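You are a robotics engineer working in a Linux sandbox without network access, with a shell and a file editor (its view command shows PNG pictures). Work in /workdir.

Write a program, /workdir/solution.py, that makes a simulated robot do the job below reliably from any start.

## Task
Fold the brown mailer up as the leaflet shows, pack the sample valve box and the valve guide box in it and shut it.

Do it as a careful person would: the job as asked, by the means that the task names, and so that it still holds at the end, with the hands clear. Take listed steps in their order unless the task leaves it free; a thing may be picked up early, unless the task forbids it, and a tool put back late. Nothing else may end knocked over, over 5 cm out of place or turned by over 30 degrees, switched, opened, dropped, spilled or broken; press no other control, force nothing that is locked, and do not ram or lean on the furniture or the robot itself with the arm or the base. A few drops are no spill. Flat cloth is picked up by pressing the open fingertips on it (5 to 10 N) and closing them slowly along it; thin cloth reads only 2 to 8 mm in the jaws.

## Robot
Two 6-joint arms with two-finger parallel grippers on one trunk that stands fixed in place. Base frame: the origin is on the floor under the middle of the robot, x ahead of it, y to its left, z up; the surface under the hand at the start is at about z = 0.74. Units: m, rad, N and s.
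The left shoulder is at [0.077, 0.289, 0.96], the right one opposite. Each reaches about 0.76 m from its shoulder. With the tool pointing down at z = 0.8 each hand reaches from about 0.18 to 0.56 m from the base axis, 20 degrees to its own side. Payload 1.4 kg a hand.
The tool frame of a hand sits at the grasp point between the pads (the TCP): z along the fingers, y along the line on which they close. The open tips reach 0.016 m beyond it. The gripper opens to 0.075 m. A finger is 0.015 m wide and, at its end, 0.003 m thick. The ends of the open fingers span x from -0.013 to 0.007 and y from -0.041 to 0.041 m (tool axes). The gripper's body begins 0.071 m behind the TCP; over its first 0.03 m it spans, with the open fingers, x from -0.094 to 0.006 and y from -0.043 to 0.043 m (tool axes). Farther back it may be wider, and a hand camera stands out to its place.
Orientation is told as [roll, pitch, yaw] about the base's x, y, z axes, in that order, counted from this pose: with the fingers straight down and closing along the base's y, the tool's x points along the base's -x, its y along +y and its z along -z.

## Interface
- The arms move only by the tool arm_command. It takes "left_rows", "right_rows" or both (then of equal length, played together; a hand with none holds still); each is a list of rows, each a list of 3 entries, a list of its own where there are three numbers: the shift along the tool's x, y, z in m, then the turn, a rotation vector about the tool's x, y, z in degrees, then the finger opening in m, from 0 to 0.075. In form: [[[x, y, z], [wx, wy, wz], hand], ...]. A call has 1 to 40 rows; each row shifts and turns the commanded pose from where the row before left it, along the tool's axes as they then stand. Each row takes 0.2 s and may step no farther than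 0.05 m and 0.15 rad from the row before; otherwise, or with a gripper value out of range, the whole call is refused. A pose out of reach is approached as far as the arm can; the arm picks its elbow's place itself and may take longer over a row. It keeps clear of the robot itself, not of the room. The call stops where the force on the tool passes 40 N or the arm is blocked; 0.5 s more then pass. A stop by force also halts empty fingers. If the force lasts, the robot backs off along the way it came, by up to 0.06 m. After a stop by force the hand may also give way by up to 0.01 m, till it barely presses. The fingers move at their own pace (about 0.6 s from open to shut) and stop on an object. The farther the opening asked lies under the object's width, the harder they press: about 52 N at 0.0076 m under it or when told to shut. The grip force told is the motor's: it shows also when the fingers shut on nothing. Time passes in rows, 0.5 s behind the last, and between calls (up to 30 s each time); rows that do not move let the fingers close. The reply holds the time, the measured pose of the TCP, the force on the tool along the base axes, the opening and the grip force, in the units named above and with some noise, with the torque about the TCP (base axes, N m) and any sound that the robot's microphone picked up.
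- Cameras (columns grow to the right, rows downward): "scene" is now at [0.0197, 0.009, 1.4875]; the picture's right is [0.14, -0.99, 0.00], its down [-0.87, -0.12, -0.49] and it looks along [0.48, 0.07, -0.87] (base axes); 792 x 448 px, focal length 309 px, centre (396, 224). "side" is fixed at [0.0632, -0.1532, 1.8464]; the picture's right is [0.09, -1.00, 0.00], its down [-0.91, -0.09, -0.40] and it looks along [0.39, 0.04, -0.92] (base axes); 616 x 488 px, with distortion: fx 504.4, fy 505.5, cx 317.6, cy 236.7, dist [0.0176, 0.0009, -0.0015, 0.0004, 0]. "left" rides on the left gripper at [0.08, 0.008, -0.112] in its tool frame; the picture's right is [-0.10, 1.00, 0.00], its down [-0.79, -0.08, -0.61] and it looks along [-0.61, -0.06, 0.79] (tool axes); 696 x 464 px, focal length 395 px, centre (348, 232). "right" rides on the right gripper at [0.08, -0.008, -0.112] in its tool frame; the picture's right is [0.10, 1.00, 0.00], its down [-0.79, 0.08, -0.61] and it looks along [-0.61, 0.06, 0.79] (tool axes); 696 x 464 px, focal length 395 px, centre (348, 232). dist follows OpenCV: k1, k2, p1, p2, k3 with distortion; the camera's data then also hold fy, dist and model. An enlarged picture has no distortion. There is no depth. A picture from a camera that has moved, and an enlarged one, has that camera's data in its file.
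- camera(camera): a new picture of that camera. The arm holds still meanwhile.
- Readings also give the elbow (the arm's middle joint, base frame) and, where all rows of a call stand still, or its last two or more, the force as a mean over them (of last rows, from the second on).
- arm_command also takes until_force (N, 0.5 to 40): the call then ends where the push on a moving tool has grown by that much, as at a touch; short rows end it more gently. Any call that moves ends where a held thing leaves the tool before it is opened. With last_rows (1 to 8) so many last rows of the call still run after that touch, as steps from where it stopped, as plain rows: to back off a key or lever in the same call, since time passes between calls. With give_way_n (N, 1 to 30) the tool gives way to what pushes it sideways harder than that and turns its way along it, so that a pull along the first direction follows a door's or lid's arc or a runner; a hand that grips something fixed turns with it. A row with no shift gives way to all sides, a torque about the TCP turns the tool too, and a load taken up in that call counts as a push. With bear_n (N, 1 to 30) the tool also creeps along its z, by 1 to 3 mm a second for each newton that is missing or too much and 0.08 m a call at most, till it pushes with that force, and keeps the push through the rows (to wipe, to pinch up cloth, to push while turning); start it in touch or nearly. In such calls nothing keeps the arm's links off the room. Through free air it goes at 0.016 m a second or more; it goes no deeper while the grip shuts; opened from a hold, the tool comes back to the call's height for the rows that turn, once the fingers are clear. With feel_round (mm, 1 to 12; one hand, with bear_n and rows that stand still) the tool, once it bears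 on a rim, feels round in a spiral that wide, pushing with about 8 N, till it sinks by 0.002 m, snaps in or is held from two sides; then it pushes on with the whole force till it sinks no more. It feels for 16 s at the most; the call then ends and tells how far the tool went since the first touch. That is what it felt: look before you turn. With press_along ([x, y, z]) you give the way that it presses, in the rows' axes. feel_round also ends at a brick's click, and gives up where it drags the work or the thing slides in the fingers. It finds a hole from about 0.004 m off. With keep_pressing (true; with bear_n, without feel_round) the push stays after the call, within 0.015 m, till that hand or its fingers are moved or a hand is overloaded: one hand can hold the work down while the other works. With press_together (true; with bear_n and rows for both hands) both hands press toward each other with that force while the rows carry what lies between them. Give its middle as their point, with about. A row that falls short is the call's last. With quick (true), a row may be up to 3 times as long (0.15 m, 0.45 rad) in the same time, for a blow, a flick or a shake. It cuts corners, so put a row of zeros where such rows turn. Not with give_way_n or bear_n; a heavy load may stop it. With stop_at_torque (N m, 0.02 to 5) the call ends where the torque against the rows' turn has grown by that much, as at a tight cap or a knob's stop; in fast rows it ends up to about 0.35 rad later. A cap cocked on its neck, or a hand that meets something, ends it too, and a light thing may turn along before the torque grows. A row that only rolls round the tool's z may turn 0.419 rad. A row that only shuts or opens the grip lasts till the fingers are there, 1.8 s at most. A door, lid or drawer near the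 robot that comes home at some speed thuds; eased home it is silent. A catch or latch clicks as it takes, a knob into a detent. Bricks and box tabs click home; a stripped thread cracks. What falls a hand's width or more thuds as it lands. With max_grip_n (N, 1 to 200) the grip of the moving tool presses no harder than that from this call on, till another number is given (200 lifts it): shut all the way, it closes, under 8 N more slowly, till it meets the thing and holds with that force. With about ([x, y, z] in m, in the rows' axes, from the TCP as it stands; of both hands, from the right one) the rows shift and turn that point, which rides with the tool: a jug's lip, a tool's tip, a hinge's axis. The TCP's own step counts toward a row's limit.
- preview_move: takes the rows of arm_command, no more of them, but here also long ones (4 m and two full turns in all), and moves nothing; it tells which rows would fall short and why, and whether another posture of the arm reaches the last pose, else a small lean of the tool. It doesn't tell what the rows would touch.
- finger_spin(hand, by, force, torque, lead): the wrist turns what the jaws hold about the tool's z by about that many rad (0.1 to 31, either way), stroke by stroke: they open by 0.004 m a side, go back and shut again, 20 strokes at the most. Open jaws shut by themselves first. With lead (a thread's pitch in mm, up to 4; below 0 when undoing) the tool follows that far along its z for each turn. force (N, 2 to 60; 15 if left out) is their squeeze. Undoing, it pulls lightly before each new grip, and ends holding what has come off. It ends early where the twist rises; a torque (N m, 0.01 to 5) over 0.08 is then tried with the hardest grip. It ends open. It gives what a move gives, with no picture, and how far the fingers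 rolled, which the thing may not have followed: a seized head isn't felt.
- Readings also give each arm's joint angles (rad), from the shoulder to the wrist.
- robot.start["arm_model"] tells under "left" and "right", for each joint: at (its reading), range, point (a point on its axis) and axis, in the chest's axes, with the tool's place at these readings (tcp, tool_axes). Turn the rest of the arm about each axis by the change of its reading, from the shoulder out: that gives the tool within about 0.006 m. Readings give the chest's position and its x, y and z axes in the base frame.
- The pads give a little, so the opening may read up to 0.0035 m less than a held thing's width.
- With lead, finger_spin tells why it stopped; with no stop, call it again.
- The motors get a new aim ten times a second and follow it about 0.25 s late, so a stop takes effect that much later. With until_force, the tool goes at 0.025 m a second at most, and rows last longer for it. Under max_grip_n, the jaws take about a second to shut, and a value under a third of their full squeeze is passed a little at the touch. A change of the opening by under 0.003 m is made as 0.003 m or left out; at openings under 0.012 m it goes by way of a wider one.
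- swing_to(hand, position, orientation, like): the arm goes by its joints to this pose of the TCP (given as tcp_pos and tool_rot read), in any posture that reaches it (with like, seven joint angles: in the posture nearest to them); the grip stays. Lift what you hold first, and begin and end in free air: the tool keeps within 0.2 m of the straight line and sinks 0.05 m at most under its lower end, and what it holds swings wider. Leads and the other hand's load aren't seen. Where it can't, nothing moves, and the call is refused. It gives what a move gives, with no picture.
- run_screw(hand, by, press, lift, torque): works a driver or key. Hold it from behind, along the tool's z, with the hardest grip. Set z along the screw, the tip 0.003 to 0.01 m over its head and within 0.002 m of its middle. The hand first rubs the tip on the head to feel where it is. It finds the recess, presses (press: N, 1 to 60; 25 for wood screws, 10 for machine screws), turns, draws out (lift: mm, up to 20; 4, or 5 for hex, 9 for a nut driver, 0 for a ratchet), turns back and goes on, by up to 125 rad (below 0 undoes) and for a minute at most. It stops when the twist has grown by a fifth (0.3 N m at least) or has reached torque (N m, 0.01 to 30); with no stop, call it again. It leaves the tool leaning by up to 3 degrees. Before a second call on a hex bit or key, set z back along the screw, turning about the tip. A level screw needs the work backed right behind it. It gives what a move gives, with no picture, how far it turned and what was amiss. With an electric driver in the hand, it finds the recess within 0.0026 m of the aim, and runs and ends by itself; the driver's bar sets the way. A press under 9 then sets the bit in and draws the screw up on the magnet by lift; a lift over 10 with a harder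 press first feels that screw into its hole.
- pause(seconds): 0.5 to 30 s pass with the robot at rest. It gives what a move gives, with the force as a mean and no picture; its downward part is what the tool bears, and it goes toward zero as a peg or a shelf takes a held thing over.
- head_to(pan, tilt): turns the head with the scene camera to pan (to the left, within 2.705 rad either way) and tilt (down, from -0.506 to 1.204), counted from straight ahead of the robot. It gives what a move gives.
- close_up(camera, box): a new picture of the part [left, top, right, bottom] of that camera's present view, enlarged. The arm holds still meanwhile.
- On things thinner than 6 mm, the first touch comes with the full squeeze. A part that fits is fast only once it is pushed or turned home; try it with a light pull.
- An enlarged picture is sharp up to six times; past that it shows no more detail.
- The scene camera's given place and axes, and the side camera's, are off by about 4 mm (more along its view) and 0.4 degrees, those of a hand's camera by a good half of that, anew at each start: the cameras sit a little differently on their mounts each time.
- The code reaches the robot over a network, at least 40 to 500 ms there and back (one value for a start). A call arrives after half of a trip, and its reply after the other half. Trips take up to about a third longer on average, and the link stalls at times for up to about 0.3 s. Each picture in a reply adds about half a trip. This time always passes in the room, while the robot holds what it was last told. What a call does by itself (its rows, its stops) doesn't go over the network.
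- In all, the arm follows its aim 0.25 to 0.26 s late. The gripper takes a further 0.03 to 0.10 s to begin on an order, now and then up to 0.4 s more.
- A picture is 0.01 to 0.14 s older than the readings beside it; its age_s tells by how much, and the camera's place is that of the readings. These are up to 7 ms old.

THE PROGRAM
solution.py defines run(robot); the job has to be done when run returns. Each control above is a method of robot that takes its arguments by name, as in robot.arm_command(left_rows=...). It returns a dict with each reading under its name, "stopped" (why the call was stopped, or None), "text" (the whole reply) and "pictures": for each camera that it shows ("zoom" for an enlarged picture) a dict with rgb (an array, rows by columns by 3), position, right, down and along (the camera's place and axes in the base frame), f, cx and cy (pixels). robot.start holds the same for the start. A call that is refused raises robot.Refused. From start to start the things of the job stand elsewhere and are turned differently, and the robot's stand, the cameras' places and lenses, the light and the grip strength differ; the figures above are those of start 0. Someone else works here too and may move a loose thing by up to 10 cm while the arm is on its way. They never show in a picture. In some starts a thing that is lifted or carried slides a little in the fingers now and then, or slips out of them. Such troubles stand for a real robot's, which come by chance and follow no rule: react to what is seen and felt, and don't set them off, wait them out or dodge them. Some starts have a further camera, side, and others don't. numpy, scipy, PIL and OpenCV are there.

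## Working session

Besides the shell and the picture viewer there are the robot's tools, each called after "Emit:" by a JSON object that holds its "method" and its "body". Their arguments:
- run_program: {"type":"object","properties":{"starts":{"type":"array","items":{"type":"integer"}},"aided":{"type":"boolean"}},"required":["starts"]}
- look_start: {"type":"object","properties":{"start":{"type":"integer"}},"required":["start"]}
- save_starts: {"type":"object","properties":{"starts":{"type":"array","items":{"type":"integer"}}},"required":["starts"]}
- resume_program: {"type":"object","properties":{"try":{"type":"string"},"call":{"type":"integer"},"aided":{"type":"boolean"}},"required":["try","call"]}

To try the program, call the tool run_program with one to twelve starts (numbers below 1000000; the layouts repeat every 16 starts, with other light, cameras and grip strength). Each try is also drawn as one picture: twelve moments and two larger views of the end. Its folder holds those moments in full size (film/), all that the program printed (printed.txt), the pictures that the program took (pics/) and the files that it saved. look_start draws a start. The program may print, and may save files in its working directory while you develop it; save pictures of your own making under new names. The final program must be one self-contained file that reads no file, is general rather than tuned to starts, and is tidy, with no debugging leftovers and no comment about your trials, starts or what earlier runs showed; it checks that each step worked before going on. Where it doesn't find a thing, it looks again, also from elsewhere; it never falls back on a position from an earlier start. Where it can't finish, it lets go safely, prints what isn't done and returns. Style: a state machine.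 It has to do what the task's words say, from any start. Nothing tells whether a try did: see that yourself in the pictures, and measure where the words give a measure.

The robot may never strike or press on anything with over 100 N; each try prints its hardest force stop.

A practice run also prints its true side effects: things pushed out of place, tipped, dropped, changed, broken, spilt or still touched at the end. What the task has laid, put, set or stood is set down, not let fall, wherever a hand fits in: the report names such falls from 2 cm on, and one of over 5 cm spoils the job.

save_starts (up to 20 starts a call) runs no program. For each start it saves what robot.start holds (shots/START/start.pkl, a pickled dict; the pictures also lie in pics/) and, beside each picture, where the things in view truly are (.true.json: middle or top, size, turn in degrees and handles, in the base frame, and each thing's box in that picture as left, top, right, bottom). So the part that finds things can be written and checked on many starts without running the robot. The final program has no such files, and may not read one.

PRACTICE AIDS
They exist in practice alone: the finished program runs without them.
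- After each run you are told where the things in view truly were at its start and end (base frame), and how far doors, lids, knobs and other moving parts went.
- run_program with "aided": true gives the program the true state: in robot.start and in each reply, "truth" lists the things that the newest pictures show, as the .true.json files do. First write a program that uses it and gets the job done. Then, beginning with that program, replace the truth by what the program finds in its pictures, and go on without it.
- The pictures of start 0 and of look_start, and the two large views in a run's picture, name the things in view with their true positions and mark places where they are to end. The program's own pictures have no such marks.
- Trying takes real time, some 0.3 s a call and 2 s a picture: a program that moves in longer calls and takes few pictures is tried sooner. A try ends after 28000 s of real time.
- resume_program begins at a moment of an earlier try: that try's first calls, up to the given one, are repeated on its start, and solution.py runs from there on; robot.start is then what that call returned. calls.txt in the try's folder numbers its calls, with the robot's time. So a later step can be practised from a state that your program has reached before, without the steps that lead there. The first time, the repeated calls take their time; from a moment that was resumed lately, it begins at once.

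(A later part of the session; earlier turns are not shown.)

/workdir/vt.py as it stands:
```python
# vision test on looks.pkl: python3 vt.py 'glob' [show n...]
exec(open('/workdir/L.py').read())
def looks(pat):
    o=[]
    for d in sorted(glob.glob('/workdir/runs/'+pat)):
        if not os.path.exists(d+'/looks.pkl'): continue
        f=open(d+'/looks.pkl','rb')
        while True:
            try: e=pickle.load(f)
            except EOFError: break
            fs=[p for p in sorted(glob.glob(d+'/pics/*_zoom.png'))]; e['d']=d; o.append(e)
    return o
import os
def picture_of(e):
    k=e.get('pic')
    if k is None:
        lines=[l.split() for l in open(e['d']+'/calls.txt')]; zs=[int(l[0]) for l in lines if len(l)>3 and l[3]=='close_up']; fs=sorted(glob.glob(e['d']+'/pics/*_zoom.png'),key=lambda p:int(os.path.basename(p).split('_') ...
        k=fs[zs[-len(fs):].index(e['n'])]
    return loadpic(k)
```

View /tmp/a.png

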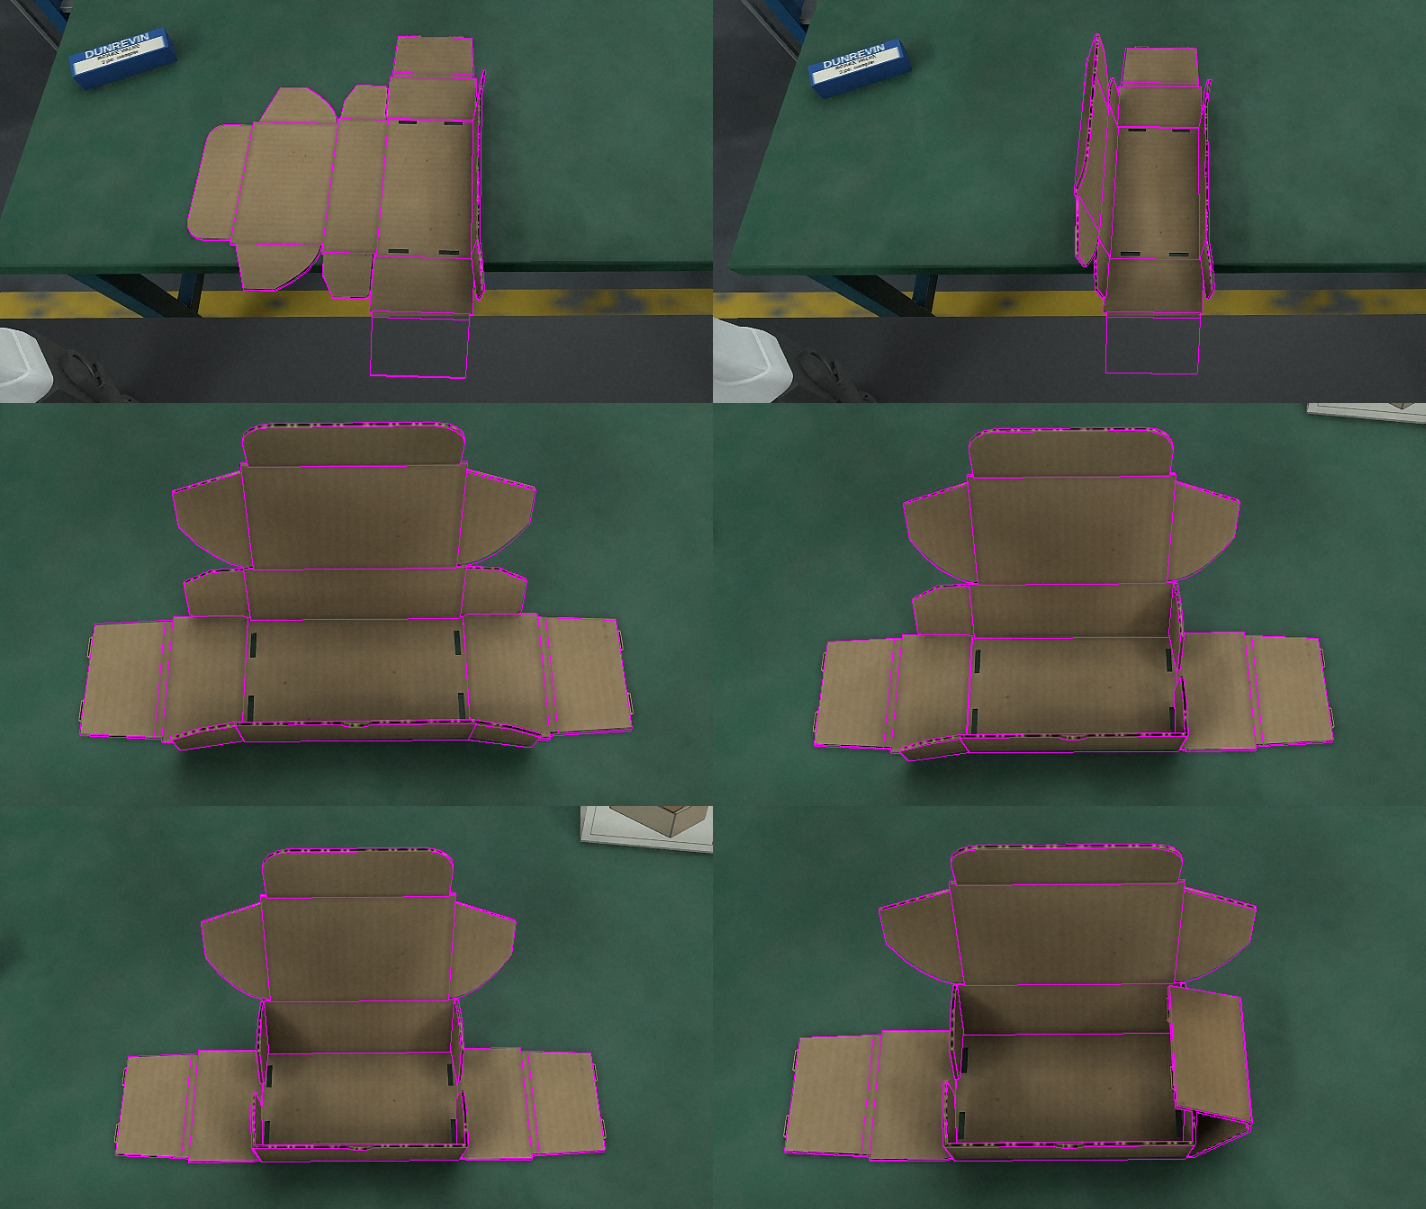

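```bash
cd /workdir; ls; wc -l core.py vis.py eyes.py job.py machine.py dev.py vt.py fake.py; nproc
```

```text
L.py
cal_all.pkl
core.py
dev.py
dev_old.py
errors.pkl
exp.py
exp1.py
exp_full.py
eyes.py
fake.py
fake_old.py
final.py
geo.py
job.py
job_ctx6.py
job_old.py
kin.py
last.sh
lib0.py
lv.py
machine.py
mk.sh
mont.py
pics
reach.py
rect.py
rs.sh
runs
shots
solution.py
start0
t1.py
t10.py
t2.py
t3.py
t4.py
t5.py
t6.py
t7.py
t8.py
t9.py
tail.py
v.sh
vis.py
vis_old.py
vt.py
  469 core.py
  310 vis.py
  124 eyes.py
  440 job.py
  177 machine.py
   96 dev.py
   19 vt.py
   60 fake.py
 1695 total
2
```

```bash
cd /workdir; cat vis.py
```

```text
# ---------------------------------------------------------------- the mailer and the two boxes

X, Y, UP = np.eye(3)
BLUE, ORANGE = 'sample valve box', 'valve guide box'
SIZES = {BLUE: np.array([0.125, 0.036, 0.034]), ORANGE: np.array([0.070, 0.042, 0.020])}
CARD = 0.003


def arc(x, y, r, start, end, count):
    return [(x + r * np.cos(a), y + r * np.sin(a)) for a in rad(np.linspace(start, end, count))]


def mirrored(points, sx, sy=1):
    return [(sx * x, sy * y) for x, y in points[::sx * sy]]


def symmetric(points):
    return points + mirrored(points, -1)


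def mailer_panels():
    """For each panel: what it hangs on, a point of its hinge, the hinge's axis, and its outline on the flat blank in mm.

    The origin is the middle of the base, x points to the right and y to the lid. F and B are the front and back wall,
    L the lid and T its tuck flap. On the left (l) and right (r): FE and BE the ears, O, T and I the outer wall, its top
    and the inner wall, W the lid's wing."""
    panels = {'base': (None, None, None, symmetric([(93.2, -56.5), (93.2, 56.5)])),
              'F': ('base', (0, -56.5), (-1, 0), symmetric(arc(0, -119.5, 11, 75, 0, 3) + [(90, -119.5), (90, -56.5)])),
              'B': ('base', (0, 56.5), (1, 0), symmetric([(90, 56.5), (90, 119.5)])),
              'L': ('B', (0, 119.5), (1, 0), symmetric([(82, 119.5), (82, 229.1)])),
              'T': ('L', (0, 229.1), (1, 0), symmetric([(77, 229.1)] + arc(54, 262, 23, 0, 90, 5)))}
    ear = [(90, 59.7), (138, 59.7), (141.5, 63.5), (141.5, 101), (117, 115.5), (90, 117.3)]
    for key, s in (('r', 1), ('l', -1)):
        for name, parent, outline in (
                ('FE', 'F', mirrored(ear, 1, -1)), ('BE', 'B', ear),
                ('O', 'base', [(93.2, -56.5), (98, -57.8), (156.4, -57.8), (156.4, 57.8), (98, 57.8), (93.2, 56.5)]),
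                ('T', key + 'O', [(156.4, -54.3), (163.1, -54), (163.1, 54), (156.4, 54.3)]),
                ('I', key + 'T', [(163.1, -54), (223.4, -50.7), (223.4, 50.7), (163.1, 54)]),
                ('W', 'L', [(82, 121.5), (91, 122.5), (101, 127), (112, 135.5), (124, 149.5), (135.5, 168), (135.5, 203), (82, 222)])):
            panels[key + name] = (parent, (s * outline[0][0], 0), (0, -s), mirrored(outline, s))
    return panels


PANELS = mailer_panels()
OUTLINES = {name: np.array([[x, y, 1.5] for x, y in panel[3]]) / 1000 for name, panel in PANELS.items()}
SLOTS = [[(x + a, y + b) for a, b in ((-2.3, -11.7), (-2.3, 11.7), (2.3, 11.7), (2.3, -11.7))] for x in (86.5, -86.5) for y in (29.5, -29.5)]


def frames(angles):
    """The pose of each panel in the mailer's axes, with the hinges at these angles in degrees."""
    places = {'base': np.eye(4)}
    for name, (parent, point, axis, _) in list(PANELS.items())[1:]:
        R, p = turn(np.r_[axis, 0] * rad(angles.get(name, 0))), np.r_[point, 1.5] / 1000
        places[name] = places[parent] @ pose(p - R @ p, R)
    return places


def flat_mask(cell):
    """The flat blank, drawn in cells of so many mm."""
    mask = np.zeros((int(640 / cell),) * 2, np.uint8)
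    for panel in PANELS.values():
        cv2.fillPoly(mask, [np.round((np.array(panel[3]) + 320) / cell * 16 - 8).astype(np.int32)], 1, shift=4)
    return mask


def flat_edges():
    """Points along the flat blank's cut edges, and their outward normals."""
    mask, found = flat_mask(0.5), []
    for outline in [panel[3] for panel in PANELS.values()] + SLOTS:
        for a, b in zip(np.array(outline), np.roll(outline, -1, 0)):
            length, along = norm(b - a), unit(b - a)
            count, normal = max(1, int((length - 3) / 4)) * (length >= 4), np.array([along[1], -along[0]])
            for k in range(count):
                p = a + along * (1.5 + (k + 0.5) / count * (length - 3))
                column, row = ((p + 3.5 * normal + 320) / 0.5).astype(int)
                at_tab = abs(p[0]) > 223 and 16 < abs(p[1]) < 43
                if (outline in SLOTS or not mask[row, column]) and not at_tab:
                    found.append([*p / 1000, CARD, *normal, 0])
    return np.hsplit(np.array(found), 2)


EDGES, EDGE_NORMALS = flat_edges()

# ---------------------------------------------------------------- seeing


class View:
    """A picture, its camera, and what each pixel shows."""

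    def __init__(self, picture, mounting=np.eye(4)):
        axes = Rotation.from_matrix(np.column_stack([picture[k] for k in ('right', 'down', 'along')])).as_matrix()
        self.place = pose(picture['position'], axes) @ mounting
        self.f, self.centre = picture['f'], np.array([picture['cx'], picture['cy']]) - 0.5
        self.red, g, b = cv2.split(cv2.GaussianBlur(picture['rgb'].astype(np.float32), (0, 0), 0.8) + 2)
        self.shape, self.light = g.shape, np.log(self.red + g)
        # Hues count from the bench's green, which takes out the camera's colour cast.
        u, v = np.log(self.red / g), np.log(b / g)
        green = (u < -0.2) & (u > -0.6) & (v < 0) & (v > -0.4) & (g > 40)
        u, v = (u - np.median(u[green]), v - np.median(v[green])) if green.sum() > 500 else (u + 0.37, v + 0.19)
        lit = g > 16
        self.bench = lit & (u < 0.24) & (u > -0.25) & (abs(v) < 0.17)
        self.card = lit & (u > 0.33) & (u < 0.85) & (v < 0.02) & (v > -0.6)
        self.blue = lit & (u < 0.25) & (v > 0.42)
        self.orange = lit & (u > 0.74) & (v < -0.2)
        self.white = (abs(u - 0.37) < 0.15) & (v > 0.04) & (v < 0.35) & (g > 1.1 * np.median(g[self.bench] if self.bench.any() else g))

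    def project(self, points):
        """Pixels of points in the camera's axes."""
        return self.centre + self.f * points[..., :2] / np.maximum(points[..., 2:], 1e-3)

    def pixels(self, points):
        return self.project(apply(inv(self.place), points))

    def point(self, pixel, height):
        """What a pixel shows at some height over the bench."""
        ray = self.place[:3, :3] @ [*(pixel - self.centre) / self.f, 1]
        return self.place[:3, 3] + ray * (TABLE + height - self.place[2, 3]) / ray[2]

    def plan(self, image, height):
        """An image laid out on the cells of the bench's plan."""
        return sample(image, self.pixels(PLAN + UP * height))


CELL = 0.005
PLAN = np.stack(np.broadcast_arrays(*np.meshgrid(np.arange(0, 1, CELL), np.arange(-0.8, 0.8, CELL)), TABLE), -1)


def sample(image, pixels):
    return cv2.remap(image.astype(np.float32), pixels.astype(np.float32), None, cv2.INTER_LINEAR)


def fill(image, corners, value):
    cv2.fillPoly(image, [np.round(np.clip(corners, -2000, 3000) * 16).astype(np.int32)], value, shift=4)


def match(evidence, shape, rim, step):
    """Where on the plan a shape with so many cells of free rim fits best, turned by steps of degrees, and how well (up to 1)."""
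    template = 2.0 * shape - cv2.dilate(shape, np.ones((2 * rim + 1,) * 2))
    size, options = len(shape), []
    padded = np.pad(evidence.astype(np.float32), (size // 2, size // 2 - 1))
    for degrees in range(0, 360, step):
        turned = cv2.warpAffine(template.astype(np.float32), cv2.getRotationMatrix2D((size / 2 - 0.5,) * 2, -degrees, 1), (size, size))
        _, score, _, (column, row) = cv2.minMaxLoc(cv2.matchTemplate(padded, turned, cv2.TM_CCORR))
        options.append((score / abs(template).sum(), *PLAN[row, column, :2] - CELL / 2, rad(degrees)))
    score, *place = max(options)
    return on_table(place), score


def descend(cost, x, steps, rounds=5):
    """Lower a cost by trying each number a step up and down, with ever smaller steps."""
    x, least = np.array(x, float), cost(x)
    for scale in 0.5 ** np.arange(rounds):
        for _ in range(8):
            before = least
            for step in np.diag(steps) * scale:
                for sign in (1, -1):
                    while (tried := cost(x + sign * step)) < least:
                        x, least = x + sign * step, tried
            if least == before:
                break
    return x, least


def find_blank(view):
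    return match(view.plan(1.0 * view.card - view.bench, CARD), flat_mask(1000 * CELL), 4, 3)


def fit_blank(view, T, spread, spans):
    """Fit the flat blank's edges, from its pose T in the camera's axes, searching so many pixels in each round.

    Gives the pose, the weight that the picture lends it, and the number of edge points that agree."""
    first, prior = T, np.diag(np.repeat(spread, 3) ** -2.0)
    for span in spans:
        points = apply(T, EDGES)
        pixels = view.project(points)
        along = view.project(apply(T, EDGES + np.cross(UP, EDGE_NORMALS) / 1000)) - pixels
        across = along[:, ::-1] * [1, -1] / (norm(along, axis=1)[:, None] + 1e-9)
        across *= np.sign(np.sum(across * (view.project(apply(T, EDGES + EDGE_NORMALS / 1000)) - pixels), 1))[:, None]
        offsets, out = np.arange(-span, span + 1.0), across[:, None]
        line = pixels[:, None] + offsets[:, None] * out
        inner, outer = sample(view.red, line - out), sample(view.red, line + out)
        shade = (3 + view.f * 0.0035 / np.maximum(points[:, 2], 0.04))[:, None, None]
        border = (sample(view.card, line - 3 * out) > 0.6) & (np.maximum(*(sample(view.bench, line + d * out) for d in (3, shade))) > 0.5)
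        drop = inner - outer
        score = drop * border / (inner + 20) * (1 - 0.4 * (offsets / span) ** 2)
        rows, best = np.arange(len(score)), np.clip(score.argmax(1), 1, 2 * span - 1)
        a, b, c = (drop[rows, best + k] for k in (-1, 0, 1))
        seen = pixels + across * (offsets[best] + np.clip(0.5 * (a - c) / np.minimum(a - 2 * b + c, -1e-6), -1, 1))[:, None]
        good = (score[rows, best] > 0.08) & (points[:, 2] > 0.04)
        if good.sum() < 12:
            return first, np.zeros((6, 6)), 0
        points, across, seen = points[good], across[good], seen[good]
        for k in range(4):
            miss, *nudged = (np.sum((view.project(points + d) - seen) * across, 1) for d in np.vstack([0 * X, np.eye(3) * 1e-5]))
            slope = (np.transpose(nudged) - miss[:, None]) / 1e-5
            J, scale = np.hstack([slope, np.cross(points, slope)]), max(0.6, span / (3 + 2 * k))
            trust = (1 + (miss / scale) ** 2) ** -(1 + k // 2) / (3 * scale) ** 2
            weight = J.T @ (J * trust[:, None])
            step = twist(-np.linalg.solve(weight + prior, J.T @ (trust * miss) + prior @ twist_of(T @ inv(first))))
            T, points = step @ T, apply(step, points)
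    return T, weight, int((abs(miss) < 1.5).sum())


def calibrate(arm, sights):
    """Fit an arm's errors to its camera's sights of the blank: joints, their way, the blank's place, its pose as seen, and its weight."""
    noise = np.diag(np.repeat([0.0005, 0.002], 3) ** 2)
    roots = [np.linalg.cholesky(inv(inv(sight[4] + np.eye(6)) + noise)).T for sight in sights]

    def misfit(errors):
        misses = [root @ twist_of(inv(arm.camera_at(q, way, errors)) @ M @ inv(T)) for (q, way, M, T, _), root in zip(sights, roots)]
        return np.concatenate(misses + [errors / arm.SPREAD])
    arm.errors = least_squares(misfit, arm.errors, x_scale=0.01, loss='soft_l1', f_scale=2.5).x


def paint(view, M, angles):
    """An image that numbers the panels of the mailer as the camera sees them."""
    image, places, slabs = np.zeros(view.shape, np.uint8), frames(angles), []
    for number, name in enumerate(PANELS, 1):
        if name.endswith('E') and angles.get(name[0] + 'O', 0) > 70:
            continue
        T = inv(view.place) @ M @ places[name]
        middle = apply(T, OUTLINES[name])
        nearer = T[:3, 2] * CARD / 2 * -np.sign(T[:3, 2] @ middle[0])
        slabs.append((norm(middle.mean(0)) + (name == 'base'), number, view.project(middle + nearer), view.project(middle - nearer)))
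    for _, number, near, far in sorted(slabs, key=lambda slab: -slab[0]):
        fill(image, cv2.convexHull(np.vstack([near, far]).astype(np.float32))[:, 0], len(PANELS) + 1)
        fill(image, near, number)
    return image


def fit_mailer(view, M, angles, choices):
    """Fit the mailer's place and some angles to a picture: its outline, and an even shade on each panel.

    choices lists groups of rival angles. Gives the place, the angles, and the share of the outline's area that disagrees."""
    telling = np.flatnonzero((view.card | view.bench) & (cv2.dilate(view.card.astype(np.uint8), np.ones((61, 61))) > 0))
    card, light = view.card.ravel()[telling], view.light.ravel()[telling]
    light = (light - np.median(light[card]))[card] if card.any() else light[card]
    bench = cv2.bitwise_not(view.bench.astype(np.uint8) * 255)

    def cost(place, angles):
        image = paint(view, on_table(place), angles)
        numbers = image.ravel()[telling[card]]
        counts, sums = np.bincount(numbers), np.bincount(numbers, light)
        astray = np.count_nonzero(image > bench) + counts[0]
        return astray - 2 * np.sum(sums ** 2 / (counts + 30)), astray

    place, angles = flat_of(M), dict(angles)
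    names = sorted({name for group in choices for rival in group for name in rival})
    for steps in ([0.016, 0.016, 0.12], [0.003, 0.003, 0.02]):
        place = descend(lambda x: cost(x, angles)[0], place, steps, 3)[0]
        for group in choices:
            angles = min([angles] + [{**angles, **rival} for rival in group], key=lambda a: cost(place, a)[0])
    x = descend(lambda x: cost(x[:3], {**angles, **dict(zip(names, x[3:]))})[0], [*place, *(angles.get(name, 0) for name in names)],
                [0.0016, 0.0016, 0.012] + [4] * len(names), 3)[0]
    angles.update(zip(names, x[3:]))
    return on_table(x[:3]), angles, cost(x[:3], angles)[1] / max(1, card.sum())


def find_mailer(view, M, angles):
    """Where on the bench the mailer's outline, as it would look at M, fits best, and how well."""
    outline = view.plan(paint(view, M, angles) > 0, 0) > 0.5
    cells = (apply(M, np.dstack([*np.meshgrid(*[np.arange(-63.5, 64) * CELL] * 2), np.zeros((128, 128))])) - PLAN[0, 0])[..., :2] / CELL
    return match(view.plan(1.0 * view.card - view.bench, 0), (sample(outline, cells) > 0.5).astype(np.uint8), 4, 5)


def box_evidence(view, name):
    return 1.0 * (view.blue if name == BLUE else view.orange) + view.white - view.bench - (view.card & ~view.orange)


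def find_box(view, name):
    """Where on the bench a box is likeliest to lie, and how sure that is."""
    size, shape = SIZES[name], np.zeros((36, 36), np.uint8)
    fill(shape, 17.5 + np.array(symmetric([(1, -1), (1, 1)])) * size[:2] / CELL / 2, 1)
    colour = cv2.dilate(view.plan(view.blue if name == BLUE else view.orange, size[2] / 2), np.ones((13, 13)))
    T, score = match(view.plan(box_evidence(view, name), size[2] / 2) * (colour > 0.5), shape, 4, 10)
    return raised(T, size[2] / 2), score


def fit_box(view, name, B):
    """Fit a box's outline to a picture, from its pose B. Gives the pose and the share of the outline that the box fills."""
    corners, evidence = np.array(list(itertools.product((-0.5, 0.5), repeat=3))) * SIZES[name], box_evidence(view, name)

    def outline(x):
        image = np.zeros(view.shape, np.uint8)
        fill(image, cv2.convexHull(view.pixels(apply(raised(on_table(x), B[2, 3] - TABLE), corners)).astype(np.float32))[:, 0], 1)
        return evidence[image > 0]
    x = descend(lambda x: -outline(x).sum(), flat_of(B), [0.008, 0.008, 0.16], 6)[0]
    return raised(on_table(x), B[2, 3] - TABLE), outline(x).sum() / max(1, len(outline(x)))


def find_leaflet(view):
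    """A block round the leaflet, behind the line where its white board stands on the bench."""
    white = cv2.morphologyEx((view.plan(view.white, 0) > 0.5).astype(np.uint8), cv2.MORPH_OPEN, np.ones((2, 2)))
    bench = view.plan(view.bench, 0) > 0.5
    foot = PLAN[:, 5:][(white[:, 5:] > 0) & (white[:, 4:-1] == 0) & bench[:, 2:-3] & bench[:, :-5]]
    foot, best = foot[foot[:, 0] > 0.35], foot[:0]
    for a, b in np.random.default_rng(0).choice(foot, (400, 2)) if len(foot) else ():
        if norm(b - a) > 0.05:
            on_line = foot[(abs(np.cross(foot - a, unit(b - a))[:, 2]) < 0.006) & (norm(foot - (a + b) / 2, axis=1) < 0.24)]
            best = max(best, on_line, key=len)
    if len(best) < 25:
        return None
    middle = best.mean(0)
    along = np.linalg.svd(best - middle)[2][0]
    back = np.cross(along, UP) * np.sign(along[1])
    low, high = np.percentile((best - middle) @ along, (1, 99))
    R = np.column_stack([back, np.cross(UP, back), UP])
    return pose(middle + along * (low + high) / 2 + 0.1 * back + 0.135 * UP, R), [0.1, max(0.21, high - low) / 2 + 0.03, 0.135]
```

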